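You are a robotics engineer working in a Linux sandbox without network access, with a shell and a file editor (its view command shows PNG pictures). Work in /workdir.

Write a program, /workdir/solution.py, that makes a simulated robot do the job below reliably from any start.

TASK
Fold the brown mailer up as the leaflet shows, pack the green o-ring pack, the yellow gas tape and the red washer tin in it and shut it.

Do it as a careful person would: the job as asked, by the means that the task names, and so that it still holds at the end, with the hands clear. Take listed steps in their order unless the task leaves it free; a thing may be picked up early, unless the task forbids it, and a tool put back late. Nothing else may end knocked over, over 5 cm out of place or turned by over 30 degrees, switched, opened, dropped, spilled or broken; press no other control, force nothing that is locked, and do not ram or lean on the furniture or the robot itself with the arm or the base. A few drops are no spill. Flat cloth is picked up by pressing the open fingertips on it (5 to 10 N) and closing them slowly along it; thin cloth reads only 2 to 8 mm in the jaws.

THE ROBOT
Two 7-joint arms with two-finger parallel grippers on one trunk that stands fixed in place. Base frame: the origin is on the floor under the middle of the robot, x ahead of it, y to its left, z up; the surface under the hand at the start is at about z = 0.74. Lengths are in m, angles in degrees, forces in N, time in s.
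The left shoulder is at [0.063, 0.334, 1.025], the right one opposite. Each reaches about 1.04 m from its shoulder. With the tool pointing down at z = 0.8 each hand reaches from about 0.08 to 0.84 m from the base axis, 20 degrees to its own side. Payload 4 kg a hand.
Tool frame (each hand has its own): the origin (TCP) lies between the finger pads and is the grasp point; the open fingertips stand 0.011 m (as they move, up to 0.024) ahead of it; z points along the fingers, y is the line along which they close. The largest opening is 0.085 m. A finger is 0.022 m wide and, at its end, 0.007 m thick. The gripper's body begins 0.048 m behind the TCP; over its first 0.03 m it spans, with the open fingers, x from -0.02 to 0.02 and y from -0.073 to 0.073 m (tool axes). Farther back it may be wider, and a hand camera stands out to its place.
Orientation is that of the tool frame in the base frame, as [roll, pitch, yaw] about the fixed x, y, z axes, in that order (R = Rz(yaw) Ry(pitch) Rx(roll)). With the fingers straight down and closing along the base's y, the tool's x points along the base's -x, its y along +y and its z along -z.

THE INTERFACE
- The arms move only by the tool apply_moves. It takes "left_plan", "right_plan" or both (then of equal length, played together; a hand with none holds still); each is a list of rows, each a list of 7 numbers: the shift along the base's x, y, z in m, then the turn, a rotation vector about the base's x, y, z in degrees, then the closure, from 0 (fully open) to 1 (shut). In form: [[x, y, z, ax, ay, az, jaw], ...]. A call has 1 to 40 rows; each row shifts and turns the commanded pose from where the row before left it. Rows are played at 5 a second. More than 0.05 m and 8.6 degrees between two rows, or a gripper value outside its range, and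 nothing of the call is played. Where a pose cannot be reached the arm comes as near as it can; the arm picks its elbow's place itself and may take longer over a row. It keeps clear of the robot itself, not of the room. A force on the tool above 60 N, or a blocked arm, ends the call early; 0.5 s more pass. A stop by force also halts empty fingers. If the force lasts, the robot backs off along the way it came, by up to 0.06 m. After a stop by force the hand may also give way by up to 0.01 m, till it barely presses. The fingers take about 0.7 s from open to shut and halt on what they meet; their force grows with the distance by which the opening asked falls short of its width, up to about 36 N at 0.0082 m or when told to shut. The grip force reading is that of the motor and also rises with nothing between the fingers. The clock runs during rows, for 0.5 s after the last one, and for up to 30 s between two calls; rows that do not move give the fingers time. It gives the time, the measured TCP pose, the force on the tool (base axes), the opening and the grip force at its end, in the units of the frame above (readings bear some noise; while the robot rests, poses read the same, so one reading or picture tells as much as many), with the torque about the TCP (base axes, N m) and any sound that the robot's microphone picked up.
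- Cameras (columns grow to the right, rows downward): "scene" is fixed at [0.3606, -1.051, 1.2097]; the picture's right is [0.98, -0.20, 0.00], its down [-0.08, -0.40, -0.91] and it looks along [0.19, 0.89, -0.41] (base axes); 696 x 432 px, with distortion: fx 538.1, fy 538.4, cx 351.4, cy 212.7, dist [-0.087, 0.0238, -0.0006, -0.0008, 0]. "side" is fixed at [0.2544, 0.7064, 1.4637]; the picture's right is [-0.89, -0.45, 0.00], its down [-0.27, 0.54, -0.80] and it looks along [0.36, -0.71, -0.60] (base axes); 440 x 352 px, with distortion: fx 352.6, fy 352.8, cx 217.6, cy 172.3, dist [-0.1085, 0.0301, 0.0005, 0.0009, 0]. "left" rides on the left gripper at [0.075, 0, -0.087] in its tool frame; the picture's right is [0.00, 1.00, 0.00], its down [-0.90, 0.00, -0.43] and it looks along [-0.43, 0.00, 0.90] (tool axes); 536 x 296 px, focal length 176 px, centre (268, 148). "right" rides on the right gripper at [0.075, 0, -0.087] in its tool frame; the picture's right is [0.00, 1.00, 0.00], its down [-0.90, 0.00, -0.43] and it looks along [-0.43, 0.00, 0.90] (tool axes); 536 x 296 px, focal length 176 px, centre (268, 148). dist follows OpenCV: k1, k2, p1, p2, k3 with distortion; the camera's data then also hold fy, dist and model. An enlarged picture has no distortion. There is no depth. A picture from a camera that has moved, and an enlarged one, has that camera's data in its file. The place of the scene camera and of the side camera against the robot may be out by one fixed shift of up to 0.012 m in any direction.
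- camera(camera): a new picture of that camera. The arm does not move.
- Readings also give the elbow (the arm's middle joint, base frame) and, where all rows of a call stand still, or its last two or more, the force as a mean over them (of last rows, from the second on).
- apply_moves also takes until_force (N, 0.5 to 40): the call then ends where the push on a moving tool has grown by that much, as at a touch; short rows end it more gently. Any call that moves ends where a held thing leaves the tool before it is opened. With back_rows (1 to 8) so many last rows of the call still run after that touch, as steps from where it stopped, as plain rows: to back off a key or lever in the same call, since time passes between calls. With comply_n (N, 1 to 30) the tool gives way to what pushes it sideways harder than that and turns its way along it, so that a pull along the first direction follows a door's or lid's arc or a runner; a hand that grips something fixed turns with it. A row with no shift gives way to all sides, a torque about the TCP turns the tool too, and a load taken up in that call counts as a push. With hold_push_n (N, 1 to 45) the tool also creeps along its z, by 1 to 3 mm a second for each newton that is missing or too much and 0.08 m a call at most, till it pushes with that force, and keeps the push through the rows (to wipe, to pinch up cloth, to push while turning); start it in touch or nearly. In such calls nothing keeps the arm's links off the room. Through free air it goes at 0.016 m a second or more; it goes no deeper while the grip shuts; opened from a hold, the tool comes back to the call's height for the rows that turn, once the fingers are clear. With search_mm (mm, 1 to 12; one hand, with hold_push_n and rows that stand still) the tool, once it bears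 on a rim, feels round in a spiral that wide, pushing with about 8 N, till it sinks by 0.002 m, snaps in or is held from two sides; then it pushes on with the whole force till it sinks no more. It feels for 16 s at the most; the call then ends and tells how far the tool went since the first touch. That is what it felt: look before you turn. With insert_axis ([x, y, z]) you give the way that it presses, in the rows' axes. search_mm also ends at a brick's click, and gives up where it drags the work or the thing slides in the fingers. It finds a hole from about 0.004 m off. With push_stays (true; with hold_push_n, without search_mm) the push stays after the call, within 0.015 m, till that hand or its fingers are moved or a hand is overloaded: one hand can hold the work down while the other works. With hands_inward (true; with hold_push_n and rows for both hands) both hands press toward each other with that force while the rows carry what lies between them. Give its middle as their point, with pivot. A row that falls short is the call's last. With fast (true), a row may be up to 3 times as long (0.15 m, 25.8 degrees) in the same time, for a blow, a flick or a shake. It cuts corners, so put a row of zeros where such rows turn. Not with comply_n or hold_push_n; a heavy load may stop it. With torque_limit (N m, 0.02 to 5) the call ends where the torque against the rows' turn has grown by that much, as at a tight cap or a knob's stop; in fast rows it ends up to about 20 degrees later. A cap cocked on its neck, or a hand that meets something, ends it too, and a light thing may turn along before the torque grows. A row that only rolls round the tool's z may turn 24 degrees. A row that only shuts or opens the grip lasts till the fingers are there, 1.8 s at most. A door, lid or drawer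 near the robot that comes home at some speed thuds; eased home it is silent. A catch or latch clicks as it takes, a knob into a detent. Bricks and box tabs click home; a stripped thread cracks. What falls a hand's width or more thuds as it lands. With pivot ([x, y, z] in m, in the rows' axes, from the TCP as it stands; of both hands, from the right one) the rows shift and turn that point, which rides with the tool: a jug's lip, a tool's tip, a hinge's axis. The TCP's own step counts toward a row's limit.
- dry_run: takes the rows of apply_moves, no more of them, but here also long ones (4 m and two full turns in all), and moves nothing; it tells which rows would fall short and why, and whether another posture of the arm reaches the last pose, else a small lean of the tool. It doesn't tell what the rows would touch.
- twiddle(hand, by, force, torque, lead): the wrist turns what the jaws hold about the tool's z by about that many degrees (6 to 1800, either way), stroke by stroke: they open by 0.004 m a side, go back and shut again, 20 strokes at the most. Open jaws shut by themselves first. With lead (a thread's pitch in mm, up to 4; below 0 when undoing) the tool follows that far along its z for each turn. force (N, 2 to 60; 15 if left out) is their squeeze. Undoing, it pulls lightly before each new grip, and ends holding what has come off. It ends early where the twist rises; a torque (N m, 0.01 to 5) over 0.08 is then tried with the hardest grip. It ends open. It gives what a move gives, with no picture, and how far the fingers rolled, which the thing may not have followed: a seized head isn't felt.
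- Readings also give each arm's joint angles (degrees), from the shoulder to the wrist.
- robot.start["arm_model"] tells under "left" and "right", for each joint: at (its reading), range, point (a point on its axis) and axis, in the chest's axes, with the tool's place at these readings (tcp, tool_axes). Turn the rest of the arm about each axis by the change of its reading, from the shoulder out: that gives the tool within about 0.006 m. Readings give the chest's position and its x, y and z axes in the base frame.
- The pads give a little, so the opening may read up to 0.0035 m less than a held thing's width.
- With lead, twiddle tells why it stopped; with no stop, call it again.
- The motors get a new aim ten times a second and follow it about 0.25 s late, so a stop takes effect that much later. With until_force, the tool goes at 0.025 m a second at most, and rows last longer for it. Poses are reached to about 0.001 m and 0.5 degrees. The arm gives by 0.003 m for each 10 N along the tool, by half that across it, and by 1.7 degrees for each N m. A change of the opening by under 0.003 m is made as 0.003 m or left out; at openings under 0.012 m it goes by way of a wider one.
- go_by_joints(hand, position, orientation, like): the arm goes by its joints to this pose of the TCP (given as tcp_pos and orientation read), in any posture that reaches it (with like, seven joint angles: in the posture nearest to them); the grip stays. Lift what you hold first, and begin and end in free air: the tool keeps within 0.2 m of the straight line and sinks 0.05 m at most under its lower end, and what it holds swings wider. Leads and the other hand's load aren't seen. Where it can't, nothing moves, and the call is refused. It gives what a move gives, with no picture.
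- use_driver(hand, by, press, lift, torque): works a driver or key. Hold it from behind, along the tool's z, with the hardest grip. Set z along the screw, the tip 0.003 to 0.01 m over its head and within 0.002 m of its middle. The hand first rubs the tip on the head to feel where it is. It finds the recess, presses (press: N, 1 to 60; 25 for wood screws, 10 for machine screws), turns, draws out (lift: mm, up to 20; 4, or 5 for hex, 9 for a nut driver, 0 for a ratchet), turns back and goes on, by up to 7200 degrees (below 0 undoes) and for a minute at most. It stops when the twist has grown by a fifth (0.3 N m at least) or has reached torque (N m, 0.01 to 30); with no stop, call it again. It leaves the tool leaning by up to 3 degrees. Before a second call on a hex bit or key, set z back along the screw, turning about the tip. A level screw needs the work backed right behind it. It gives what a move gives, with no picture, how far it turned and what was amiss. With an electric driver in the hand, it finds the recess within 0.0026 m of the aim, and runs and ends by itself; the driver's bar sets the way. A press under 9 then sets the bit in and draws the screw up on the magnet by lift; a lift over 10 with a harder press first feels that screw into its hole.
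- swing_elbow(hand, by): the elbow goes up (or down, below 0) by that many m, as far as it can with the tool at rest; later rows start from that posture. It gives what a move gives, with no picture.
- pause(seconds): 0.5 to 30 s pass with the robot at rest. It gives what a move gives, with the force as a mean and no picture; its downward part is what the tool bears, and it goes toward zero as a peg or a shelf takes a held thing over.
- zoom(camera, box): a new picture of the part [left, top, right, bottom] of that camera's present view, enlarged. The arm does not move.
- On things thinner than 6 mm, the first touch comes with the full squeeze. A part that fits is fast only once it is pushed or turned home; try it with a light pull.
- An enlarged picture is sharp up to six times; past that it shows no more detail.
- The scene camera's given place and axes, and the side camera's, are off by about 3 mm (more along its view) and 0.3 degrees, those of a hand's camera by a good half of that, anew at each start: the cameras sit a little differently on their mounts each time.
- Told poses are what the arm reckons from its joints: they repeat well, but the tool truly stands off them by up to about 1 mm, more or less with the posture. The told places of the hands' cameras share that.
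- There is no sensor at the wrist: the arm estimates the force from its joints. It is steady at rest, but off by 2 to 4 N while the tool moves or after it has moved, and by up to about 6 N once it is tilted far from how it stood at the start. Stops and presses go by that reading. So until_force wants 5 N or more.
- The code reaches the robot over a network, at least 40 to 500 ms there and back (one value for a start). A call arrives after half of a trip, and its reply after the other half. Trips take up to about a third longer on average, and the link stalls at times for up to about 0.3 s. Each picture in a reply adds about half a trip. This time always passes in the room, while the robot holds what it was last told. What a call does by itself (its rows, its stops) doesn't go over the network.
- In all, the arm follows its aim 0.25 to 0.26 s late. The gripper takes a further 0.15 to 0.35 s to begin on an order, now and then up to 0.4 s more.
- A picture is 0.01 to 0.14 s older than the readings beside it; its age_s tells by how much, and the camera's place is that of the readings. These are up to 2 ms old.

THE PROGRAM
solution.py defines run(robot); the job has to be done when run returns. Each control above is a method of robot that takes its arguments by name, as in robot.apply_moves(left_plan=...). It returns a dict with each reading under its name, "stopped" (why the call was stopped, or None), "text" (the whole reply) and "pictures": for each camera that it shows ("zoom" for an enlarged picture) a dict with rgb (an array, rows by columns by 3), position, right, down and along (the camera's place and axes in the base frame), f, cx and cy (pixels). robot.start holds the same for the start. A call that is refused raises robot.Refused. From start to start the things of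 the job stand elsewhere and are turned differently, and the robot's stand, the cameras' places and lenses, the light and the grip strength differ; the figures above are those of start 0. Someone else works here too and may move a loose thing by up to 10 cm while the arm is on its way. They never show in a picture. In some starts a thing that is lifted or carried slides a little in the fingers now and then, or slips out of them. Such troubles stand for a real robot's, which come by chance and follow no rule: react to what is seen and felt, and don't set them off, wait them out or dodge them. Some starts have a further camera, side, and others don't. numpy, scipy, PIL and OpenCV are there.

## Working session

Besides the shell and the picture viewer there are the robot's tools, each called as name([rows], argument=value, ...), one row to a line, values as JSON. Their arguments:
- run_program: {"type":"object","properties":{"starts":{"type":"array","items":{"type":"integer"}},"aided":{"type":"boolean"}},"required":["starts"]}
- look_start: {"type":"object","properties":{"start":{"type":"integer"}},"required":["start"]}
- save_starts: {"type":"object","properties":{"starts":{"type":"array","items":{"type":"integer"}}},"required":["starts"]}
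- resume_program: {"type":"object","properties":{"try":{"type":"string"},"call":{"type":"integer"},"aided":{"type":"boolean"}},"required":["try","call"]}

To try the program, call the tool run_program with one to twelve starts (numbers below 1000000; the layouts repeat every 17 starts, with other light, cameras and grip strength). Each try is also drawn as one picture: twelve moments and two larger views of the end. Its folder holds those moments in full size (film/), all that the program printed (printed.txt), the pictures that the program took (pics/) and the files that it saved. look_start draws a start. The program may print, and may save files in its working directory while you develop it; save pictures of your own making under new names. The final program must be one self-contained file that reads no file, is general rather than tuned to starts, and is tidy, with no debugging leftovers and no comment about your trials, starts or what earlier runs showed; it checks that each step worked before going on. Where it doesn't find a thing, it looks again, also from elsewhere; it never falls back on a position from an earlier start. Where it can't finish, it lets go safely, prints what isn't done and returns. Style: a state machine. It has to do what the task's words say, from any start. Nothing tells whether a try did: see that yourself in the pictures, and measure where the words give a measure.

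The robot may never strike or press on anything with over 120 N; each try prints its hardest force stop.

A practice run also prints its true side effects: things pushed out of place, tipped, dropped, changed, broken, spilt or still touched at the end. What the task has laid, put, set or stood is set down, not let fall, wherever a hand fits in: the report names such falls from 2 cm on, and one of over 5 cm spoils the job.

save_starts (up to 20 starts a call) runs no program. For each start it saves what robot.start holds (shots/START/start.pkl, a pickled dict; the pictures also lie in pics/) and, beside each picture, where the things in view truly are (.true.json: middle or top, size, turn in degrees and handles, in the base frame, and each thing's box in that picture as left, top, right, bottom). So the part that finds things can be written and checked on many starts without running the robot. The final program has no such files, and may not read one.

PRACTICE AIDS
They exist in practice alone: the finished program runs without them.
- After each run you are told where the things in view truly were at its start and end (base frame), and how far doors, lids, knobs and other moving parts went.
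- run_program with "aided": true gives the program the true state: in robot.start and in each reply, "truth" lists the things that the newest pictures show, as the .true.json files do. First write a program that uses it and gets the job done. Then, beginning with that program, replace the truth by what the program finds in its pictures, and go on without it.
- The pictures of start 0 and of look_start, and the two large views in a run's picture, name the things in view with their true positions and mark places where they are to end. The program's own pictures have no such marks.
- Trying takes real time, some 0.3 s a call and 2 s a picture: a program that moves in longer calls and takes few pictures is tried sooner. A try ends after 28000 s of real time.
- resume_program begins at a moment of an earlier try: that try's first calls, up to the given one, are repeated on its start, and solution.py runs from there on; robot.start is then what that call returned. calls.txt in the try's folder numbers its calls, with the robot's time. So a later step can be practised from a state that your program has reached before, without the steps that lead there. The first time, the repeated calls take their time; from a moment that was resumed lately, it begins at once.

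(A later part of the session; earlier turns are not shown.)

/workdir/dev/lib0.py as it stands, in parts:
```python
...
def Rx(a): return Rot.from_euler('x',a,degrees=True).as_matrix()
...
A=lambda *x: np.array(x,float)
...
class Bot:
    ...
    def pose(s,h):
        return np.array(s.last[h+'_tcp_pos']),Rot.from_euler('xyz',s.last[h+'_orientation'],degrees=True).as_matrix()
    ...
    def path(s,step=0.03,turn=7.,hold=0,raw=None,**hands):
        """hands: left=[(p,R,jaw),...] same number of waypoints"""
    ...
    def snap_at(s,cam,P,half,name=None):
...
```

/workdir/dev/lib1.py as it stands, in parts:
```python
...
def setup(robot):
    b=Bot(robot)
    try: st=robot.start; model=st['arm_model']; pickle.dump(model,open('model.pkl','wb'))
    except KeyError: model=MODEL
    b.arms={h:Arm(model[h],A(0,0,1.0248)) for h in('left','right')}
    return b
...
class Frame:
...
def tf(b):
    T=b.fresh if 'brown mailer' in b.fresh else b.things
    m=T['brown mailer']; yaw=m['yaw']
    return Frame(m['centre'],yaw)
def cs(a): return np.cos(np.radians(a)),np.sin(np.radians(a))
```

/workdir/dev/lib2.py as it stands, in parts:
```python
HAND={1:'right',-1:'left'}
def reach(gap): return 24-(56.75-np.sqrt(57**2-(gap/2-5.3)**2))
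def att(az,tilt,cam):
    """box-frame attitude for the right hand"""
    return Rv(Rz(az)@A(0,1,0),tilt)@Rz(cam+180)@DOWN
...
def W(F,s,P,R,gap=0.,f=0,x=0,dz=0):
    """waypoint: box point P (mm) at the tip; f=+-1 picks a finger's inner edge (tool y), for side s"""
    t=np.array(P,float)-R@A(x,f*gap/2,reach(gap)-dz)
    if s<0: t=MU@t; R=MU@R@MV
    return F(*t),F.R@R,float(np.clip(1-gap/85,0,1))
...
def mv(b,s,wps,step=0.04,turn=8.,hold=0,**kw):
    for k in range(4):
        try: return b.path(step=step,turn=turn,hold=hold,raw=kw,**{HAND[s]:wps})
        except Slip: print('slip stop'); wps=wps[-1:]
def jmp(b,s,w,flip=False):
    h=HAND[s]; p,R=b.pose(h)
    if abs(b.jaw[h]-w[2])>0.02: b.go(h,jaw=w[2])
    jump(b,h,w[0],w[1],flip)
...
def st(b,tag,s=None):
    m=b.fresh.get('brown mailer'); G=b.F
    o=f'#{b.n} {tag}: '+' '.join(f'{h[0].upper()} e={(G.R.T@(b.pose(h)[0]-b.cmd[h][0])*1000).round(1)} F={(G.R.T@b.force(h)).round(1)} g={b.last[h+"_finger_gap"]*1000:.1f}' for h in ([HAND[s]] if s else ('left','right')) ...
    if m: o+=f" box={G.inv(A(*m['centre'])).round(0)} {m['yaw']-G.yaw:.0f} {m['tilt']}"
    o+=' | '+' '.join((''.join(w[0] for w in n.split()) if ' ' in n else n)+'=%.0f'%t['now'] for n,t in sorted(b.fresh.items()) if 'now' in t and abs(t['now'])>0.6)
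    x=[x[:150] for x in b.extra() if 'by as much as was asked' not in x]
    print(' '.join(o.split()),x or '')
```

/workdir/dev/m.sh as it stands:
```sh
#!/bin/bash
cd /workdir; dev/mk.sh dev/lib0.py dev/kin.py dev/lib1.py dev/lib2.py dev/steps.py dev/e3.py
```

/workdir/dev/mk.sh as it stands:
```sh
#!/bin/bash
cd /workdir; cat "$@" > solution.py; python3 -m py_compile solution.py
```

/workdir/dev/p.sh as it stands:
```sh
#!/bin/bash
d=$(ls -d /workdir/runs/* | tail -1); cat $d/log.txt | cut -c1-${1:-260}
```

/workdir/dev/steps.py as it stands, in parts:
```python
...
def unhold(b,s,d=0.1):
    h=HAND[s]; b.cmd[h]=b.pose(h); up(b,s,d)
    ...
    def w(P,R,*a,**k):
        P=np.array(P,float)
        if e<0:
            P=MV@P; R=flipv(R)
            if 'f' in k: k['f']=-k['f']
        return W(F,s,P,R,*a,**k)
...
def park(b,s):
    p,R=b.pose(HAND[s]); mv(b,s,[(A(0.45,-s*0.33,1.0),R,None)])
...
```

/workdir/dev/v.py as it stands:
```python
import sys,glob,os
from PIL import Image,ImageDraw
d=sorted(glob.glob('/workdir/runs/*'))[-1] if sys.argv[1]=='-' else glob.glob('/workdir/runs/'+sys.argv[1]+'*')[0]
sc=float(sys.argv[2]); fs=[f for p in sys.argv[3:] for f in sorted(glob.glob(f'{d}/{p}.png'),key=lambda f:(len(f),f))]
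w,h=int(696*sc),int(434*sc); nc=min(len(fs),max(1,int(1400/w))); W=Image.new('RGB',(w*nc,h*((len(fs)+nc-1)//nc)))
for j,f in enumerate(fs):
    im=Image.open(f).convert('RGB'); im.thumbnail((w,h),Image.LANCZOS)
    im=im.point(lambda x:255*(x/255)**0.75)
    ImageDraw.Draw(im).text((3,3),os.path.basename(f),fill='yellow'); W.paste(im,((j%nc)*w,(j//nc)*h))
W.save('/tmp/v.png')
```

resume_program(try="031_start1", call=178, aided=true)

```text
start 1: the program ran to its end; ended at 526 s after 36 calls; force stops 0; side effects: none; picture: runs/035_start1/film.png
truly, at the start (base frame, m): brown mailer middle [0.564, -0.061, 0.741], turned -89.0 degrees; green o-ring pack middle [0.703, -0.289, 0.748], turned 65.0 degrees; brown mailer inside top [0.568, -0.061, 0.743], turned -89.0 degrees; yellow gas tape middle [0.573, -0.407, 0.748], turned -91.0 degrees; red washer tin middle [0.624, 0.303, 0.748], turned 99.0 degrees; brown mailer left front ear middle [0.469, 0.058, 0.741], turned to -0.0 degrees (shut 90.0, open 0.0); brown mailer left outer wall middle [0.561, 0.072, 0.741], turned to -0.0 degrees (shut 90.0, open 0.0); brown mailer left wall top middle [0.56, 0.11, 0.741], turned to 0.0 degrees (shut 90.0, open 0.0); brown mailer left inner wall middle [0.559, 0.147, 0.741], turned to 0.0 degrees (shut 90.0, open 0.0); brown mailer front wall middle [0.47, -0.063, 0.741], turned to 0.0 degrees (shut 90.0, open 0.0); brown mailer right inner wall middle [0.568, -0.269, 0.741], turned to 0.0 degrees (shut 90.0, open 0.0); brown mailer right front ear middle [0.474, -0.184, 0.741], turned to -0.0 degrees (shut 90.0, open 0.0); brown mailer right wall top middle [0.568, -0.232, 0.741], turned to 0.0 degrees (shut 90.0, open 0.0); brown mailer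 right outer wall middle [0.567, -0.194, 0.741], turned to -0.0 degrees (shut 90.0, open 0.0); brown mailer left back ear middle [0.653, 0.062, 0.741], turned to 0.0 degrees (shut 90.0, open 0.0); brown mailer back wall middle [0.657, -0.059, 0.741], turned to -0.0 degrees (shut 90.0, open 0.0)
truly, at the end (base frame, m): brown mailer middle [0.534, -0.001, 0.741], turned -90.0 degrees; green o-ring pack middle [0.703, -0.289, 0.748], turned 65.0 degrees; brown mailer inside top [0.538, -0.001, 0.743], turned -90.0 degrees; yellow gas tape middle [0.573, -0.407, 0.748], turned -91.0 degrees; red washer tin middle [0.624, 0.303, 0.748], turned 99.0 degrees; brown mailer right lid wing middle [0.597, -0.114, 0.868], turned to 0.1 degrees (shut 90.0, open 0.0); brown mailer left lid wing middle [0.598, 0.112, 0.868], turned to 0.0 degrees (shut 90.0, open 0.0); brown mailer left inner wall middle [0.535, 0.207, 0.742], turned to -1.6 degrees (shut 90.0, open 0.0); brown mailer right wall top middle [0.534, -0.096, 0.811], turned to 81.6 degrees (shut 90.0, open 0.0); brown mailer left wall top middle [0.535, 0.17, 0.742], turned to 2.5 degrees (shut 90.0, open 0.0); brown mailer right front ear middle [0.5, -0.096, 0.776], turned to 89.5 degrees (shut 90.0, open 0.0); brown mailer right outer wall middle [0.534, -0.099, 0.776], turned to 89.6 degrees (shut 90.0, open 0.0); brown mailer right inner wall middle [0.534, -0.092, 0.778], turned to 97.8 degrees (shut 90.0, open 0.0); brown mailer left front ear middle [0.501, 0.095, 0.776], turned to 88.2 degrees (shut 90.0, open 0.0); brown mailer left outer wall middle [0.535, 0.132, 0.742], turned to 0.0 degrees (shut 90.0, open 0.0); brown mailer right back ear middle [0.568, -0.096, 0.775], turned to 89.5 degrees (shut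 90.0, open 0.0)
truly, parts that move: brown mailer left front ear turns from 90 (shut) to 0 (open) degrees: -0 at the start, -0 to 89.7 on the way, 88.2 at the end; brown mailer left outer wall turns from 90 (shut) to 0 (open) degrees: -0 at the start, -0 to 10.7 on the way, 0 at the end; brown mailer left wall top turns from 90 (shut) to 0 (open) degrees: 0 at the start, 0 to 16.9 on the way, 2.5 at the end; brown mailer left inner wall turns from 90 (shut) to 0 (open) degrees: 0 at the start, -1.6 to 14.1 on the way, -1.6 at the end; brown mailer front wall turns from 90 (shut) to 0 (open) degrees: 0 at the start, 0 to 88.2 on the way, 87.9 at the end; brown mailer right inner wall turns from 90 (shut) to 0 (open) degrees: 0 at the start, 0 to 97.8 on the way, 97.8 at the end; brown mailer right front ear turns from 90 (shut) to 0 (open) degrees: -0 at the start, -0 to 89.5 on the way, 89.5 at the end; brown mailer right wall top turns from 90 (shut) to 0 (open) degrees: 0 at the start, 0 to 81.6 on the way, 81.6 at the end
```

```bash
cd /workdir; dev/p.sh | sed 's/[lr][bf]e=[0-9]* //g;s/r[iow][iwt]=[0-9]* //g;s/[bf]w=8[0-9] //g'; python3 dev/v.py - 1 's?' 'fail'
```

```text
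#6 hold: L e=[ -2.2 -4.2 -12.8] F=[ 0. 2.1 -0.1] g=0.0 R e=[0. 0. 0.] F=[ 1.8 -4.8 16.8] g=0.0 box=[0. 0. 1.] 0 0 | 
#11 preload 0.5: L e=[-5.1 0.5 0. ] F=[-6.1 -0.7 3.7] g=85.6 box=[0. 0. 1.] 0 0 | 
#12 lifted: L e=[-5.3 0.4 -1. ] F=[-5.8 0.4 0.1] g=85.6 box=[0. 0. 1.] 0 0 | liw=3 low=1 lwt=3 
#13 lifted: L e=[-4.1 0.2 -0.6] F=[-5.1 -0.8 0.5] g=85.3 box=[0. 0. 1.] 0 0 | liw=9 low=2 lwt=9 
#14 lifted: L e=[-3. 0.3 -0.3] F=[-4.1 1.5 0.3] g=85.3 box=[0. 0. 1.] 0 0 | liw=13 low=5 lwt=13 
#15 lifted: L e=[-2.3 0.3 0.6] F=[-2.6 2. 0.6] g=85.3 box=[0. 0. 1.] 0 0 | liw=14 low=11 lwt=17 
#16 lifted: L e=[ 0.1 0.2 -0. ] F=[ 0.7 1.9 -0.2] g=85.3 box=[0. 0. 1.] 0 0 | liw=-2 lwt=3 
#17 free: L e=[-0.9 0.3 -0.2] F=[-1.3 1.9 0.2] g=85.3 box=[0. 0. 1.] 0 0 | liw=-2 lwt=3 
#18 half: L e=[-0.5 -0.2 -0.1] F=[-1.6 2.4 0. ] g=85.3 R e=[0.7 1. 0. ] F=[ 4.3 -5.5 21.3] g=0.0 box=[1. 1. 1.] 0 0 | lwt=2 
#19 raised: L e=[-0.5 -0.7 -0.4] F=[-1.3 1.5 -0.3] g=85.3 R e=[0.7 1.1 0. ] F=[ 4.2 -5.3 21.2] g=0.0 box=[1. 1. 1.] 0 0 | 
#20 closed: L e=[-0.6 -0.2 -0.5] F=[-0.6 2.1 0.3] g=0.0 box=[0. 0. 1.] 0 0 | 
#21 over: L e=[-1. 0.2 0.1] F=[0.3 1.4 0.6] g=0.0 box=[0. 0. 1.] 0 0 | 
#22 straddle: L e=[-0.4 -0.2 0.5] F=[-0.7 1.1 0.5] g=70.4 box=[0. 0. 1.] 0 0 | 
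#23 level: L e=[-0. -0.1 -0.2] F=[-0.1 1.1 -0.1] g=52.8 box=[0. 0. 1.] 0 0 | 
#24 down: L e=[-0.1 -0.3 -0.1] F=[ 0.8 0.5 -0.4] g=41.6 box=[0. 0. 1.] 0 0 | lwt=2 
#25 low: L e=[-0.8 -0.6 0. ] F=[ 0.2 0.4 -0.1] g=38.4 box=[0. 0. 1.] 0 0 | lwt=2 
#26 12: L e=[-0.2 0.2 0.5] F=[ 1.1 0.5 -0.3] g=12.0 box=[0. 0. 1.] 0 0 | liw=-2 lwt=2 
#27 shut: L e=[-0.3 -0.1 0.7] F=[ 1.3 0.7 -0.4] g=2.7 box=[0. 0. 1.] 0 0 | liw=-2 lwt=2 
#28 open: L e=[-0.8 -0.6 0.2] F=[ 1. 0.9 -0.4] g=30.0 box=[0. 0. 1.] 0 0 | liw=-2 lwt=2 
#36 end: L e=[-0.7 -0.7 -0.3] F=[0.7 1.6 0.5] g=30.0 R e=[ -0.9 -0.3 -11.3] F=[ 1.8 0.3 -0.3] g=0.0 box=[0. 0. 1.] 0 0 | liw=-2 lwt=2 
```

```bash
cd /workdir; cat > dev/e3.py <<'E'
def main(robot):
    b=setup(robot); F=b.F=tf(b); s=-1; v=-8; cam=270
    p=lambda w,g,u=95:W(F,s,(u,v,w),att(0,0,cam),g)
    def sw(t): st(b,t+' tipw=%.1f'%((b.pose('left')[0][2]-0.74)*1000-reach(b.last['left_finger_gap']*1000)),s)
    sw('start')
    mv(b,s,[p(9,20),p(14,40),p(16,58)],hold=3); sw('58')
    for w in(10,6,2,-2,-6,-10):
        mv(b,s,[p(w,58)],hold=2); sw(f'w{w}')
    mv(b,s,[p(8,58)],hold=1); sw('up')
    mv(b,s,[p(7,g) for g in(44,32,24,18,12)],hold=2); sw('12')
    mv(b,s,[p(7,0)],hold=3); sw('shut')
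    mv(b,s,[p(7,24)],hold=4); sw('open')
E
dev/m.sh
```

```text
(no output)
```

resume_program(try="033_start1", call=201, aided=true)

```text
start 1: the program ran to its end; ended at 529 s after 11 calls; force stops 0; side effects: mailer is still touched; mailer left inner is still touched; mailer front is still touched; picture: runs/036_start1/film.png
truly, at the start (base frame, m): brown mailer middle [0.564, -0.061, 0.741], turned -89.0 degrees; green o-ring pack middle [0.703, -0.289, 0.748], turned 65.0 degrees; brown mailer inside top [0.568, -0.061, 0.743], turned -89.0 degrees; yellow gas tape middle [0.573, -0.407, 0.748], turned -91.0 degrees; red washer tin middle [0.624, 0.303, 0.748], turned 99.0 degrees; brown mailer left front ear middle [0.469, 0.058, 0.741], turned to -0.0 degrees (shut 90.0, open 0.0); brown mailer left outer wall middle [0.561, 0.072, 0.741], turned to -0.0 degrees (shut 90.0, open 0.0); brown mailer left wall top middle [0.56, 0.11, 0.741], turned to 0.0 degrees (shut 90.0, open 0.0); brown mailer left inner wall middle [0.559, 0.147, 0.741], turned to 0.0 degrees (shut 90.0, open 0.0); brown mailer front wall middle [0.47, -0.063, 0.741], turned to 0.0 degrees (shut 90.0, open 0.0); brown mailer right inner wall middle [0.568, -0.269, 0.741], turned to 0.0 degrees (shut 90.0, open 0.0); brown mailer right front ear middle [0.474, -0.184, 0.741], turned to -0.0 degrees (shut 90.0, open 0.0); brown mailer right wall top middle [0.568, -0.232, 0.741], turned to 0.0 degrees (shut 90.0, open 0.0); brown mailer right outer wall middle [0.567, -0.194, 0.741], turned to -0.0 degrees (shut 90.0, open 0.0); brown mailer left back ear middle [0.653, 0.062, 0.741], turned to 0.0 degrees (shut 90.0, open 0.0); brown mailer back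 wall middle [0.657, -0.059, 0.741], turned to -0.0 degrees (shut 90.0, open 0.0)
truly, at the end (base frame, m): brown mailer middle [0.533, 0.001, 0.741], turned -90.0 degrees; green o-ring pack middle [0.703, -0.289, 0.748], turned 65.0 degrees; brown mailer inside top [0.537, 0.001, 0.743], turned -90.0 degrees; yellow gas tape middle [0.573, -0.407, 0.748], turned -91.0 degrees; red washer tin middle [0.624, 0.303, 0.748], turned 99.0 degrees; brown mailer left outer wall middle [0.533, 0.099, 0.776], turned to 89.5 degrees (shut 90.0, open 0.0); brown mailer left inner wall middle [0.533, 0.088, 0.78], turned to 106.7 degrees (shut 90.0, open 0.0); brown mailer left front ear middle [0.499, 0.096, 0.776], turned to 89.5 degrees (shut 90.0, open 0.0); brown mailer right inner wall middle [0.533, -0.091, 0.778], turned to 97.8 degrees (shut 90.0, open 0.0); brown mailer right outer wall middle [0.533, -0.098, 0.776], turned to 89.6 degrees (shut 90.0, open 0.0); brown mailer left wall top middle [0.533, 0.096, 0.812], turned to 64.7 degrees (shut 90.0, open 0.0); brown mailer right wall top middle [0.533, -0.095, 0.811], turned to 81.6 degrees (shut 90.0, open 0.0); brown mailer front wall middle [0.472, 0.001, 0.776], turned to 87.4 degrees (shut 90.0, open 0.0); brown mailer back wall middle [0.593, 0.001, 0.776], turned to 88.4 degrees (shut 90.0, open 0.0); brown mailer left lid wing middle [0.596, 0.113, 0.868], turned to 0.0 degrees (shut 90.0, open 0.0); brown mailer right lid wing middle [0.596, -0.112, 0.868], turned to 0.1 degrees (shut 90.0, open 0.0)
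truly, parts that move: brown mailer left front ear turns from 90 (shut) to 0 (open) degrees: -0 at the start, -0 to 90 on the way, 89.5 at the end; brown mailer left outer wall turns from 90 (shut) to 0 (open) degrees: -0 at the start, -0 to 90.5 on the way, 89.5 at the end; brown mailer left wall top turns from 90 (shut) to 0 (open) degrees: 0 at the start, 0 to 90.4 on the way, 64.7 at the end; brown mailer left inner wall turns from 90 (shut) to 0 (open) degrees: 0 at the start, 0 to 139.4 on the way, 106.7 at the end; brown mailer front wall turns from 90 (shut) to 0 (open) degrees: 0 at the start, 0 to 87.6 on the way, 87.4 at the end; brown mailer right inner wall turns from 90 (shut) to 0 (open) degrees: 0 at the start, 0 to 97.8 on the way, 97.8 at the end; brown mailer right front ear turns from 90 (shut) to 0 (open) degrees: -0 at the start, -0 to -0 on the way, -0 at the end; brown mailer right wall top turns from 90 (shut) to 0 (open) degrees: 0 at the start, 0 to 81.6 on the way, 81.6 at the end
```

```bash
cd /workdir; dev/p.sh | sed 's/[lr][bf]e=[0-9]* //g;s/r[iow][iwt]=[0-9]* //g;s/[bf]w=8[0-9] //g'
```

```text
#0 start tipw=5.2: L e=[0. 0. 0.] F=[-0.9 0.4 -5.2] g=9.2 box=[0. 0. 2.] 0 0 | liw=122 low=90 lwt=58 
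#1 58 tipw=18.5: L e=[ 0.9 -0.7 2.4] F=[ 2.5 1.1 -1.9] g=58.4 box=[-1. 0. 1.] 0 0 | liw=117 low=89 lwt=36 
#2 w10 tipw=11.4: L e=[ 1.1 -0.7 1.3] F=[ 1.4 2. -0.1] g=58.4 box=[-1. 0. 1.] 0 0 | liw=116 low=89 lwt=38 
#3 w6 tipw=9.3: L e=[ 1.2 -0.6 3.2] F=[0.4 2.1 2.2] g=58.4 box=[-1. 0. 1.] 0 0 | liw=116 low=89 lwt=39 
#4 w2 tipw=8.6: L e=[ 1.7 -0.8 6.5] F=[0.2 0.8 8.6] g=58.4 box=[-1. 0. 1.] 0 0 | liw=108 low=88 lwt=46 
#5 w-2 tipw=7.3: L e=[ 2.8 -0.5 9.2] F=[ 0.2 -0.6 14.6] g=58.4 box=[-1. 0. 1.] 0 0 | liw=97 low=88 lwt=58 
#6 w-6 tipw=5.2: L e=[ 4. -0.3 11.1] F=[ 1.5 -1.6 16.8] g=58.4 box=[-1. 0. 1.] 0 0 | liw=72 low=88 lwt=82 
#7 w-10 tipw=4.4: L e=[ 4.8 -0.2 14.3] F=[ 1.8 -2.5 22.1] g=58.4 box=[-1. 0. 1.] 0 0 | liw=69 low=89 lwt=90 
#8 up tipw=9.4: L e=[ 1.4 -0.5 1.3] F=[ 1. 1.9 -0.8] g=58.4 box=[-1. 0. 1.] 0 0 | liw=92 low=88 lwt=64 
#9 12 tipw=8.6: L e=[ 0.4 -0.7 1.6] F=[ 0.3 2.4 -0.2] g=11.6 box=[-1. 0. 1.] 0 0 | liw=113 low=90 lwt=65 
#10 shut tipw=8.7: L e=[-0.3 -0.5 1.9] F=[-2.4 2.7 0.7] g=9.2 box=[-1. 0. 1.] 0 0 | liw=114 low=90 lwt=66 
#11 open tipw=9.2: L e=[ 1.1 -0.7 2.2] F=[0.5 2.4 1.4] g=24.0 box=[-1. 0. 1.] 0 0 | liw=107 low=90 lwt=65 
```

```bash
cd /workdir; cat > dev/e3.py <<'E'
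def main(robot):
    b=setup(robot); F=b.F=tf(b); s=-1; cam=270
    p=lambda w,g,ga,v=10,u=94:W(F,s,(u,v,w),att(270,ga,cam),g)
    def sw(t): st(b,t+' tipw=%.1f'%((b.pose('left')[0][2]-0.74)*1000+b.pose('left')[1][2,2]*reach(b.last['left_finger_gap']*1000)),s)
    sw('start')
    mv(b,s,[p(7,14,0,-8)],hold=2); sw('14')
    mv(b,s,[p(20,14,0,-8),p(20,14,22)],hold=1); sw('tilt')
    for w in(10,4,-2):
        mv(b,s,[p(w,14,22)],hold=2); sw(f'w{w}')
    mv(b,s,[p(-2,0,22)],hold=3); sw('shut')
    mv(b,s,[p(-2,24,22)],hold=4); sw('open')
    mv(b,s,[p(30,24,22),p(130,24,0)],hold=1); sw('up')
    unhold(b,1,0.15); park(b,1); park(b,-1)
    b.snap_at('side',F(0,0,60),0.2,'s0'); b.snap_at('scene',F(0,0,100),0.25,'s1'); st(b,'end')
E
dev/m.sh
```

```text
(no output)
```

resume_program(try="033_start1", call=201, aided=true)

```text
start 1: the program ran to its end; ended at 534 s after 16 calls; force stops 0; side effects: none; picture: runs/037_start1/film.png
truly, at the start (base frame, m): brown mailer middle [0.564, -0.061, 0.741], turned -89.0 degrees; green o-ring pack middle [0.703, -0.289, 0.748], turned 65.0 degrees; brown mailer inside top [0.568, -0.061, 0.743], turned -89.0 degrees; yellow gas tape middle [0.573, -0.407, 0.748], turned -91.0 degrees; red washer tin middle [0.624, 0.303, 0.748], turned 99.0 degrees; brown mailer left front ear middle [0.469, 0.058, 0.741], turned to -0.0 degrees (shut 90.0, open 0.0); brown mailer left outer wall middle [0.561, 0.072, 0.741], turned to -0.0 degrees (shut 90.0, open 0.0); brown mailer left wall top middle [0.56, 0.11, 0.741], turned to 0.0 degrees (shut 90.0, open 0.0); brown mailer left inner wall middle [0.559, 0.147, 0.741], turned to 0.0 degrees (shut 90.0, open 0.0); brown mailer front wall middle [0.47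, -0.063, 0.741], turned to 0.0 degrees (shut 90.0, open 0.0); brown mailer right inner wall middle [0.568, -0.269, 0.741], turned to 0.0 degrees (shut 90.0, open 0.0); brown mailer right front ear middle [0.474, -0.184, 0.741], turned to -0.0 degrees (shut 90.0, open 0.0); brown mailer right wall top middle [0.568, -0.232, 0.741], turned to 0.0 degrees (shut 90.0, open 0.0); brown mailer right outer wall middle [0.567, -0.194, 0.741], turned to -0.0 degrees (shut 90.0, open 0.0); brown mailer left back ear middle [0.653, 0.062, 0.741], turned to 0.0 degrees (shut 90.0, open 0.0); brown mailer back wall middle [0.657, -0.059, 0.741], turned to -0.0 degrees (shut 90.0, open 0.0)
truly, at the end (base frame, m): brown mailer middle [0.535, 0.001, 0.741], turned -91.0 degrees; green o-ring pack middle [0.703, -0.289, 0.748], turned 65.0 degrees; brown mailer inside top [0.539, 0.001, 0.743], turned -91.0 degrees; yellow gas tape middle [0.573, -0.407, 0.748], turned -91.0 degrees; red washer tin middle [0.624, 0.303, 0.748], turned 99.0 degrees; brown mailer right lid wing middle [0.595, -0.113, 0.868], turned to 0.1 degrees (shut 90.0, open 0.0); brown mailer left lid wing middle [0.598, 0.113, 0.868], turned to 0.0 degrees (shut 90.0, open 0.0); brown mailer right wall top middle [0.533, -0.094, 0.811], turned to 81.6 degrees (shut 90.0, open 0.0); brown mailer left wall top middle [0.536, 0.096, 0.811], turned to 86.3 degrees (shut 90.0, open 0.0); brown mailer right outer wall middle [0.533, -0.098, 0.776], turned to 89.6 degrees (shut 90.0, open 0.0); brown mailer right inner wall middle [0.533, -0.091, 0.778], turned to 97.7 degrees (shut 90.0, open 0.0); brown mailer left front ear middle [0.503, 0.096, 0.775], turned to 89.5 degrees (shut 90.0, open 0.0); brown mailer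 left outer wall middle [0.536, 0.099, 0.776], turned to 89.6 degrees (shut 90.0, open 0.0); brown mailer left inner wall middle [0.536, 0.092, 0.777], turned to 93.1 degrees (shut 90.0, open 0.0); brown mailer left back ear middle [0.569, 0.095, 0.775], turned to 89.5 degrees (shut 90.0, open 0.0); brown mailer tuck flap middle [0.598, 0.0, 0.956], turned to -0.0 degrees (shut 90.0, open 0.0)
truly, parts that move: brown mailer left front ear turns from 90 (shut) to 0 (open) degrees: -0 at the start, -0 to 90.1 on the way, 89.5 at the end; brown mailer left outer wall turns from 90 (shut) to 0 (open) degrees: -0 at the start, -0 to 90.5 on the way, 89.6 at the end; brown mailer left wall top turns from 90 (shut) to 0 (open) degrees: 0 at the start, 0 to 87.4 on the way, 86.3 at the end; brown mailer left inner wall turns from 90 (shut) to 0 (open) degrees: 0 at the start, 0 to 139.4 on the way, 93.1 at the end; brown mailer front wall turns from 90 (shut) to 0 (open) degrees: 0 at the start, 0 to 88.9 on the way, 88.9 at the end; brown mailer right inner wall turns from 90 (shut) to 0 (open) degrees: 0 at the start, 0 to 97.8 on the way, 97.7 at the end; brown mailer right front ear turns from 90 (shut) to 0 (open) degrees: -0 at the start, -0 to -0 on the way, -0 at the end; brown mailer right wall top turns from 90 (shut) to 0 (open) degrees: 0 at the start, 0 to 81.6 on the way, 81.6 at the end
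```

```bash
cd /workdir; dev/p.sh | sed 's/[lr][bf]e=[0-9]* //g;s/r[iow][iwt]=[0-9]* //g;s/[bf]w=8[0-9] //g';python3 dev/v.py - 1 's?' 'fail'
```

```text
#0 start tipw=5.2: L e=[0. 0. 0.] F=[-0.9 0.4 -5.2] g=9.2 box=[0. 0. 2.] 0 0 | liw=122 low=90 lwt=58 
#1 14 tipw=6.8: L e=[-1. -0.3 -0.2] F=[ 1.1 0.2 -1.1] g=9.6 box=[-1. 0. 2.] 0 0 | liw=124 low=90 lwt=55 
slip stop
#3 tilt tipw=19.9: L e=[ 0.9 -0.5 -0.2] F=[ 3.7 -0.1 -1.4] g=14.4 box=[-1. 2. 1.] -1 0 | liw=124 low=90 lwt=50 
#4 w10 tipw=12.6: L e=[1.1 0.7 2.5] F=[3. 0.9 4.4] g=14.4 box=[-1. 2. 1.] -1 0 | liw=123 low=90 lwt=52 
#5 w4 tipw=11.7: L e=[1.1 0.8 7.6] F=[ 1.9 -1.3 13.9] g=14.4 box=[-1. 2. 1.] -1 0 | liw=115 low=90 lwt=60 
#6 w-2 tipw=10.4: L e=[ 1.1 0.8 12.3] F=[ 0.1 -3.9 22.6] g=14.9 box=[-1. 2. 1.] -1 0 | liw=105 low=90 lwt=70 
#7 shut tipw=10.2: L e=[-1.2 0.9 12.4] F=[-3. -4.2 24.2] g=9.6 box=[-1. 2. 1.] -1 0 | liw=110 low=90 lwt=70 
#8 open tipw=9.1: L e=[-0.3 0.7 11.1] F=[-2.5 -2.9 20.6] g=24.0 box=[-1. 2. 1.] -1 0 | liw=93 low=90 lwt=87 ['heard: click, click']
#9 up tipw=129.8: L e=[-0.5 0.7 -0.2] F=[0.4 1.5 0.4] g=24.0 box=[-1. 2. 1.] -1 0 | liw=93 low=90 lwt=86 
#16 end: L e=[-0.1 -0.1 0.7] F=[-0.3 1.6 0.7] g=24.0 R e=[ 1.2 -2.8 -17.6] F=[ 2. -1.3 0.8] g=0.0 box=[-1. 2. 1.] -1 0 | liw=93 low=90 lwt=86 
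```

View /tmp/v.png

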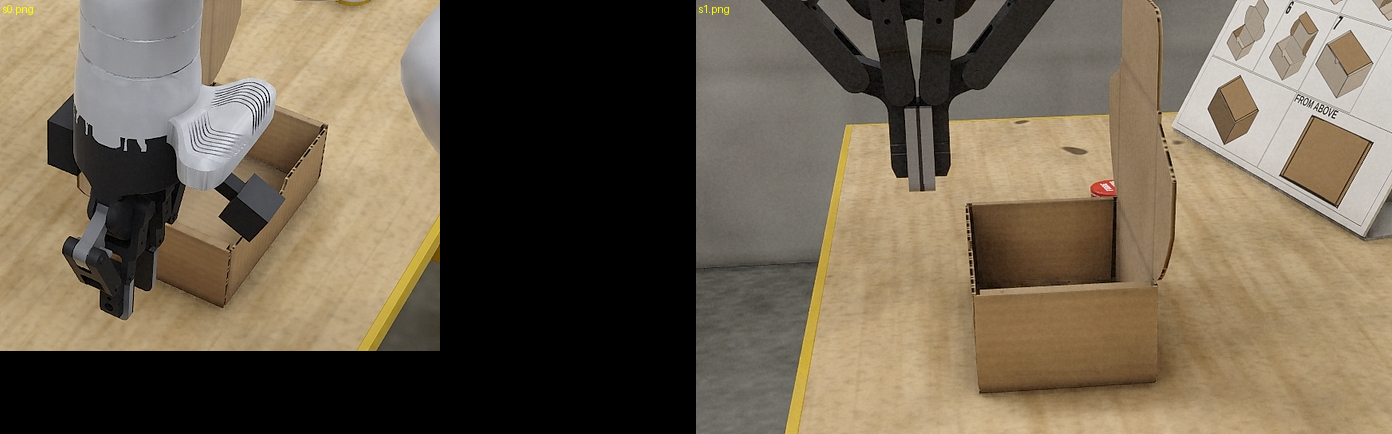

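```bash
cd /workdir; cat >> dev/steps.py <<'E'
HL=A(0,61,70.4)
def LW(F,s,lam,P,R,gap,toward=None,dz=0):
    """lid frame waypoint; P=(u,d,r); toward: 'in' picks the finger on the lid's inner side"""
    Q=Rx(90-lam); f=0 if toward is None else (-1 if toward=='in' else 1)*np.sign(R[1,1])
    return W(F,s,HL+Q@A(P[0],-P[1],P[2])+A(0,0,dz),Q@R,gap,f=f)
RW=att(0,80,180); RWING=76
def sweep(phi,a):
    c,sn=cs(phi); return a*c+1.4*sn,a*sn-1.4*c-np.interp(phi,[75,105],[7,0])
def wing(b,s,lam=90):
    F=b.F
    def q(phi,a=40,g=85):
        x,d=sweep(phi,a); return LW(F,s,lam,(87+x,d,RWING),RW,g,'in')
    jmp(b,s,LW(F,s,lam,(230,-25,RWING+40),RW,85,'in'))
    mv(b,s,[LW(F,s,lam,(170,-25,RWING),RW,85,'in'),q(-20)],hold=1); st(b,'behind')
    mv(b,s,[q(p) for p in range(-10,91,10)],hold=1); st(b,'90')
    mv(b,s,[q(p,np.interp(p,[90,150],[40,36])) for p in range(100,151,10)],hold=1); st(b,'150')
    mv(b,s,[q(150,36,g) for g in(75,65,55,47,41)]+[LW(F,s,lam,(55,1.4,RWING),RW,g) for g in(30,20,10,0)],hold=4); st(b,'flat')
def unwing(b,s,lam,dz=0):
    F=b.F
    wps=[LW(F,s,lam,(87+24*cs(p)[0],24*cs(p)[1]+1.4,RWING),RW,24*cs(p)[1]+4.5,'in',dz) for p in(160,150,135,120,105,90)]
    mv(b,s,wps+[LW(F,s,lam,(110,25,RWING),RW,30,'in',dz),LW(F,s,lam,(190,25,RWING+20),RW,30,'in',dz)],step=0.01,hold=1); st(b,'wing free')
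def tuck(b,s,u=25):
    F=b.F; R=att(0,0,0)
    def q(phi,a=42,g=85):
        x,d=sweep(phi,a); return LW(F,s,90,(u,d,114+x),R,g,'in')
    mv(b,s,[LW(F,s,90,(u,0,108),R,30)],hold=3)
    mv(b,s,[LW(F,s,90,(u,0,190),R,30),LW(F,s,90,(u,-25,190),R,85,'in')],hold=2)
    mv(b,s,[q(p) for p in range(-20,91,10)],hold=1); st(b,'t90')
    mv(b,s,[q(p) for p in range(100,151,10)],hold=1); st(b,'t150')
    mv(b,s,[q(150,42,g) for g in(70,55,40,30)]+[LW(F,s,90,(u,-2,76),R,18,'out')],hold=3); st(b,'tflat')
    mv(b,s,[q(150,42,g) for g in(30,45,60)]+[q(p,42,60) for p in range(140,69,-10)]+[LW(F,s,90,(u+60,30,200),R,60,'in')],hold=1); st(b,'tfree')
E
cat > dev/e3.py <<'E'
def main(robot):
    b=setup(robot); F=b.F=tf(b); R=att(0,0,0)
    jmp(b,1,LW(F,1,90,(25,0,200),R,40))
    mv(b,1,[LW(F,1,90,(25,0,108),R,40)],hold=1); mv(b,1,[LW(F,1,90,(25,0,108),R,0)],hold=4); st(b,'held')
    wing(b,-1); b.snap_at('scene',F(0,0,130),0.3,'s0')
    tuck(b,1); b.snap_at('scene',F(0,0,130),0.3,'s1')
    wing(b,1); b.snap_at('side',F(0,0,130),0.3,'s2')
    unwing(b,1,90); b.snap_at('scene',F(0,0,130),0.3,'s3'); st(b,'end')
E
dev/m.sh; tail -1 runs/037_start1/calls.txt; cat > dev/q.sh <<'E'
#!/bin/bash
/workdir/dev/p.sh ${1:-260} | sed 's/[lr][bf]e=[0-9]* //g;s/[lr][iow][iwt]=[0-9]* //g;s/[bf]w=\(8[5-9]\|9[0-2]\) //g'
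E
chmod +x dev/q.sh
```

```text
217 533.9 s zoom
```

resume_program(try="037_start1", call=217, aided=true)

```text
start 1: the program ran to its end; ended at 609 s after 29 calls; force stops 0; side effects: mailer lid is still touched; mailer left dust is still touched; picture: runs/038_start1/film.png
truly, at the start (base frame, m): brown mailer middle [0.564, -0.061, 0.741], turned -89.0 degrees; green o-ring pack middle [0.703, -0.289, 0.748], turned 65.0 degrees; brown mailer inside top [0.568, -0.061, 0.743], turned -89.0 degrees; yellow gas tape middle [0.573, -0.407, 0.748], turned -91.0 degrees; red washer tin middle [0.624, 0.303, 0.748], turned 99.0 degrees; brown mailer left front ear middle [0.469, 0.058, 0.741], turned to -0.0 degrees (shut 90.0, open 0.0); brown mailer left outer wall middle [0.561, 0.072, 0.741], turned to -0.0 degrees (shut 90.0, open 0.0); brown mailer left wall top middle [0.56, 0.11, 0.741], turned to 0.0 degrees (shut 90.0, open 0.0); brown mailer left inner wall middle [0.559, 0.147, 0.741], turned to 0.0 degrees (shut 90.0, open 0.0); brown mailer front wall middle [0.47, -0.063, 0.741], turned to 0.0 degrees (shut 90.0, open 0.0); brown mailer right inner wall middle [0.568, -0.269, 0.741], turned to 0.0 degrees (shut 90.0, open 0.0); brown mailer right front ear middle [0.474, -0.184, 0.741], turned to -0.0 degrees (shut 90.0, open 0.0); brown mailer right wall top middle [0.568, -0.232, 0.741], turned to 0.0 degrees (shut 90.0, open 0.0); brown mailer right outer wall middle [0.567, -0.194, 0.741], turned to -0.0 degrees (shut 90.0, open 0.0); brown mailer left back ear middle [0.653, 0.062, 0.741], turned to 0.0 degrees (shut 90.0, open 0.0); brown mailer back wall middle [0.657, -0.059, 0.741], turned to -0.0 degrees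 (shut 90.0, open 0.0)
truly, at the end (base frame, m): brown mailer middle [0.538, 0.0, 0.742], turned -91.0 degrees; green o-ring pack middle [0.703, -0.289, 0.748], turned 65.0 degrees; brown mailer inside top [0.542, 0.0, 0.743], turned -91.0 degrees; yellow gas tape middle [0.573, -0.407, 0.748], turned -91.0 degrees; red washer tin middle [0.624, 0.303, 0.748], turned 99.0 degrees; brown mailer left lid wing middle [0.594, 0.061, 0.868], turned to 172.0 degrees (shut 90.0, open 0.0); brown mailer lid middle [0.597, 0.0, 0.868], turned to -0.6 degrees (shut 90.0, open 0.0); brown mailer tuck flap middle [0.567, 0.0, 0.93], turned to 81.7 degrees (shut 90.0, open 0.0); brown mailer left wall top middle [0.539, 0.096, 0.811], turned to 86.2 degrees (shut 90.0, open 0.0); brown mailer left inner wall middle [0.539, 0.092, 0.777], turned to 93.2 degrees (shut 90.0, open 0.0); brown mailer left outer wall middle [0.539, 0.099, 0.777], turned to 89.6 degrees (shut 90.0, open 0.0); brown mailer right lid wing middle [0.57, -0.085, 0.868], turned to 95.3 degrees (shut 90.0, open 0.0); brown mailer back wall middle [0.597, 0.0, 0.776], turned to 90.3 degrees (shut 90.0, open 0.0); brown mailer left front ear middle [0.506, 0.096, 0.775], turned to 89.5 degrees (shut 90.0, open 0.0); brown mailer right wall top middle [0.537, -0.095, 0.811], turned to 81.6 degrees (shut 90.0, open 0.0); brown mailer front wall middle [0.479, 0.001, 0.776], turned to 89.4 degrees (shut 90.0, open 0.0)
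truly, parts that move: brown mailer left front ear turns from 90 (shut) to 0 (open) degrees: -0 at the start, -0 to 90.1 on the way, 89.5 at the end; brown mailer left outer wall turns from 90 (shut) to 0 (open) degrees: -0 at the start, -0 to 90.5 on the way, 89.6 at the end; brown mailer left wall top turns from 90 (shut) to 0 (open) degrees: 0 at the start, 0 to 87.4 on the way, 86.2 at the end; brown mailer left inner wall turns from 90 (shut) to 0 (open) degrees: 0 at the start, 0 to 139.4 on the way, 93.2 at the end; brown mailer front wall turns from 90 (shut) to 0 (open) degrees: 0 at the start, 0 to 89.4 on the way, 89.4 at the end; brown mailer right inner wall turns from 90 (shut) to 0 (open) degrees: 0 at the start, 0 to 97.8 on the way, 97.7 at the end; brown mailer right front ear turns from 90 (shut) to 0 (open) degrees: -0 at the start, -0 to -0 on the way, -0 at the end; brown mailer right wall top turns from 90 (shut) to 0 (open) degrees: 0 at the start, 0 to 81.6 on the way, 81.6 at the end
```

```bash
cd /workdir; dev/q.sh; python3 dev/v.py - 0.66 's?' 'fail'
```

```text
#4 held: L e=[0. 0. 0.] F=[-0.1 1.7 0.8] g=24.0 R e=[ 0. 0. -0.3] F=[ 1.1 -1.2 0.8] g=2.7 box=[0. 0. 2.] 0 0 | 
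#7 behind: L e=[ 0.3 -0.6 0.7] F=[-0.9 0.5 0.5] g=85.3 R e=[ 0. 0. -0.3] F=[ 0.9 -0.7 -0.2] g=2.7 box=[-0. 1. 2.] 0 0 | 
#8 90: L e=[ 0.2 -0.6 0.3] F=[-4. 3.4 -0.1] g=86.0 R e=[1.3 0.4 0.1] F=[ 2.7 -3.4 1.1] g=3.2 box=[2. 0. 2.] 0 0 | llw=86 
#9 150: L e=[-0.2 -0.8 0.9] F=[-4.1 -0.2 1.8] g=85.3 R e=[0.5 0.5 0.2] F=[ 2.3 -0.6 0.3] g=2.7 box=[1. 1. 2.] 0 0 | llw=148 
#10 flat: L e=[ 0.6 -0.4 0.3] F=[-1.2 0.8 -0.3] g=7.6 R e=[ 0.1 0.2 -0. ] F=[-0.2 -0.7 0.7] g=2.7 box=[-0. 1. 2.] 0 0 | llw=172 
#15 t90: L e=[ 1.2 -1. 0.4] F=[ 0.3 -0.2 -0.7] g=7.6 R e=[-0.3 -0.5 3.3] F=[ 1. -0.6 5.5] g=85.3 box=[0. 0. 2.] -1 1 | llw=172 lid=1 tf=78 
#16 t150: L e=[-0. 0.6 -0.1] F=[-0.7 3.5 -0.6] g=7.6 R e=[-0.9 -2.1 4.2] F=[ 0.9 -3.6 6.6] g=86.3 box=[-0. 1. 4.] 1 2 | llw=172 lid=2 tf=143 
#17 tflat: L e=[ 0.2 -0.5 0.5] F=[-3. 2.4 -0.7] g=7.6 R e=[ 0.9 -1.1 2.1] F=[ 0.3 -2.3 3.5] g=27.6 box=[2. 5. 2.] 3 0 | llw=172 tf=145 
#18 tfree: L e=[-0.2 -0.3 0.8] F=[-2. 0.7 0.9] g=7.6 R e=[ 0.2 -0.3 0.2] F=[-0.6 -1. -0.5] g=60.0 box=[2. 6. 2.] 3 0 | llw=172 tf=82 
#22 behind: L e=[-7.9 1.8 0.2] F=[-12.6 0.6 1.8] g=7.6 R e=[ 8.1 1.5 -0.2] F=[14.1 0.6 -1.1] g=86.3 box=[-5. 9. 1.] 4 0 | llw=172 rlw=-1 tf=82 
#23 90: L e=[ 0.2 -0.6 0.6] F=[-2.3 1.4 0.5] g=7.6 R e=[ 0.5 -0.1 -0. ] F=[ 2.9 1.9 -1.8] g=85.3 box=[2. 4. 2.] 2 0 | llw=172 rlw=94 tf=82 
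#24 150: L e=[ 0.3 -0.2 0.6] F=[-1.8 2.9 1. ] g=7.6 R e=[-0.9 -0.3 0.6] F=[ 2.1 -0.6 -1. ] g=85.3 box=[3. 7. 2.] 3 0 | llw=172 rlw=143 tf=82 
#25 flat: L e=[-0. -0.3 0.6] F=[-1.8 2.1 0.6] g=7.2 R e=[0. 0.3 0.4] F=[ 2.7 0. -0.4] g=7.6 box=[-0. 3. 2.] 0 0 | llw=172 rlw=172 tf=82 
#28 wing free: L e=[ 0.3 -0.2 0.6] F=[-0.6 2.1 0. ] g=7.2 R e=[0.2 0.2 0.6] F=[ 1.7 -0.7 -0.1] g=28.8 box=[-0. 3. 2.] 0 0 | llw=172 rlw=95 tf=82 
#29 end: L e=[ 0.3 -0.2 0.6] F=[-0.6 2.1 0. ] g=7.2 R e=[0.2 0.2 0.6] F=[ 1.7 -0.7 -0.1] g=28.8 box=[1. 3. 2.] 0 0 | llw=172 rlw=95 tf=82 
```

View /tmp/v.png

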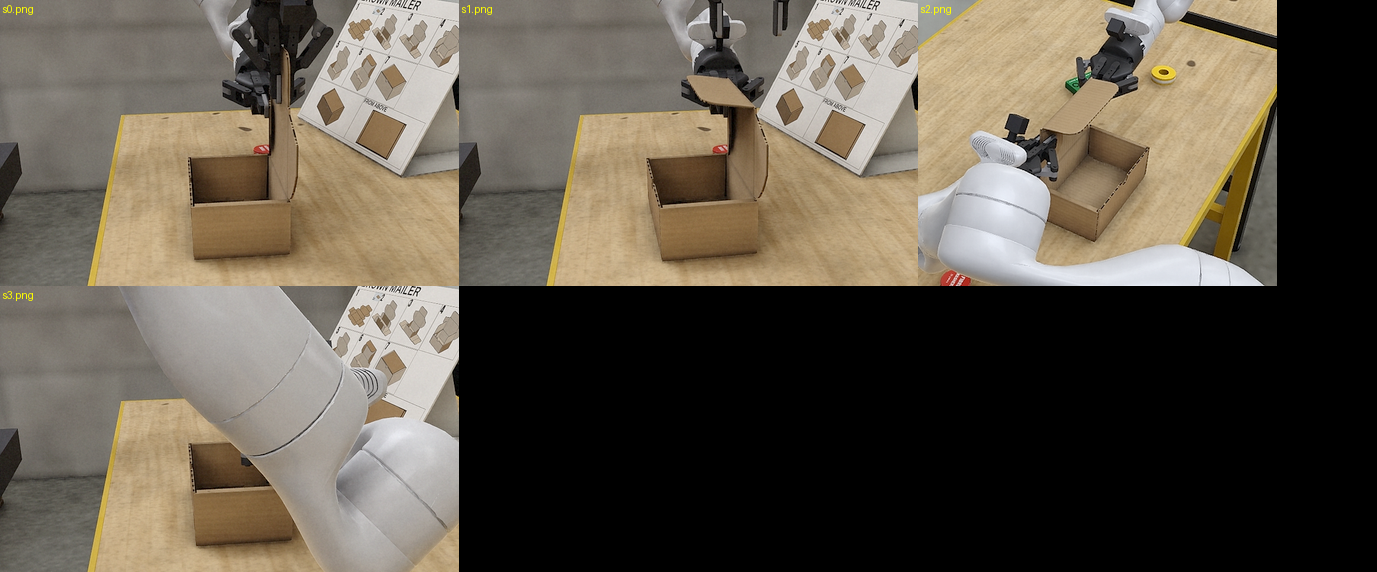

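```bash
cd /workdir; cat >> dev/steps.py <<'E'
def shut(b,s=1):
    F=b.F; dz=-4
    g=lambda sd,lam:LW(F,sd,lam,(55,1.4,RWING),RW,0,dz=dz)
    both=lambda a,c:b.path(step=0.02,turn=5,hold=1,**{HAND[s]:a,HAND[-s]:c})
    ls=np.arange(90,37,-4.)
    both([g(s,l) for l in ls[:7]],[g(-s,l) for l in ls[:7]]); st(b,'66')
    both([g(s,l) for l in ls[7:]],[g(-s,l) for l in ls[7:]]); st(b,'38')
    unwing(b,s,38)
    R=Rx(-52)@att(0,0,0)
    a=lambda lam,gap,d=-1.4,r=76,R=R:LW(F,s,lam,(15,d,r),R,gap,'out')
    top=lambda gap:(lambda w:(w[0]+A(0,0,0.08),w[1],w[2]))(a(38,gap))
    jmp(b,s,(lambda w:(w[0]+F.R@A(s*0.1,0,0.02),w[1],w[2]))(top(85)))
    mv(b,s,[top(85),a(38,85)],hold=1); st(b,'astride'); b.snap_at('scene',F(0,0,100),0.25,'s0')
    mv(b,s,[a(38,g_) for g_ in(75,65,55,48,42,38)],hold=3); st(b,'tucked'); b.snap_at('scene',F(0,0,100),0.25,'s1')
    both([a(l,38) for l in(34,30,26)],[g(-s,l) for l in(34,30,26)]); st(b,'26'); b.snap_at('scene',F(0,0,100),0.25,'s2')
    mv(b,s,[a(26,g_) for g_ in(48,60)],hold=2); st(b,'eased')
    unwing(b,-s,26)
    mv(b,s,[a(26,g_) for g_ in(72,85)],hold=2)
    up_=lambda lam:Rx(lam-90)@att(270,10,0)
    mv(b,s,[a(l,85,R=up_(l)) for l in(22,16,10,5,0)],step=0.008,hold=1); st(b,'0'); b.snap_at('scene',F(0,0,100),0.25,'s3')
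    mv(b,s,[a(0,85,d=6,R=up_(0))],step=0.003,hold=2); st(b,'press')
    mv(b,s,[a(0,85,d=-40,R=up_(0))],step=0.02,hold=2); st(b,'free'); b.snap_at('scene',F(0,0,100),0.25,'s4')
E
cat > dev/e3.py <<'E'
def main(robot):
    b=setup(robot); F=b.F=Frame((0.535,0.001),-91)
    b.jaw={'left':1.,'right':1.}
    shut(b)
E
dev/m.sh; tail -7 runs/038_start1/calls.txt
```

```text
240 598.0 s apply_moves
241 600.0 s apply_moves
242 604.5 s apply_moves
243 604.6 s camera
244 604.8 s zoom
245 609.3 s apply_moves
246 609.4 s zoom
```

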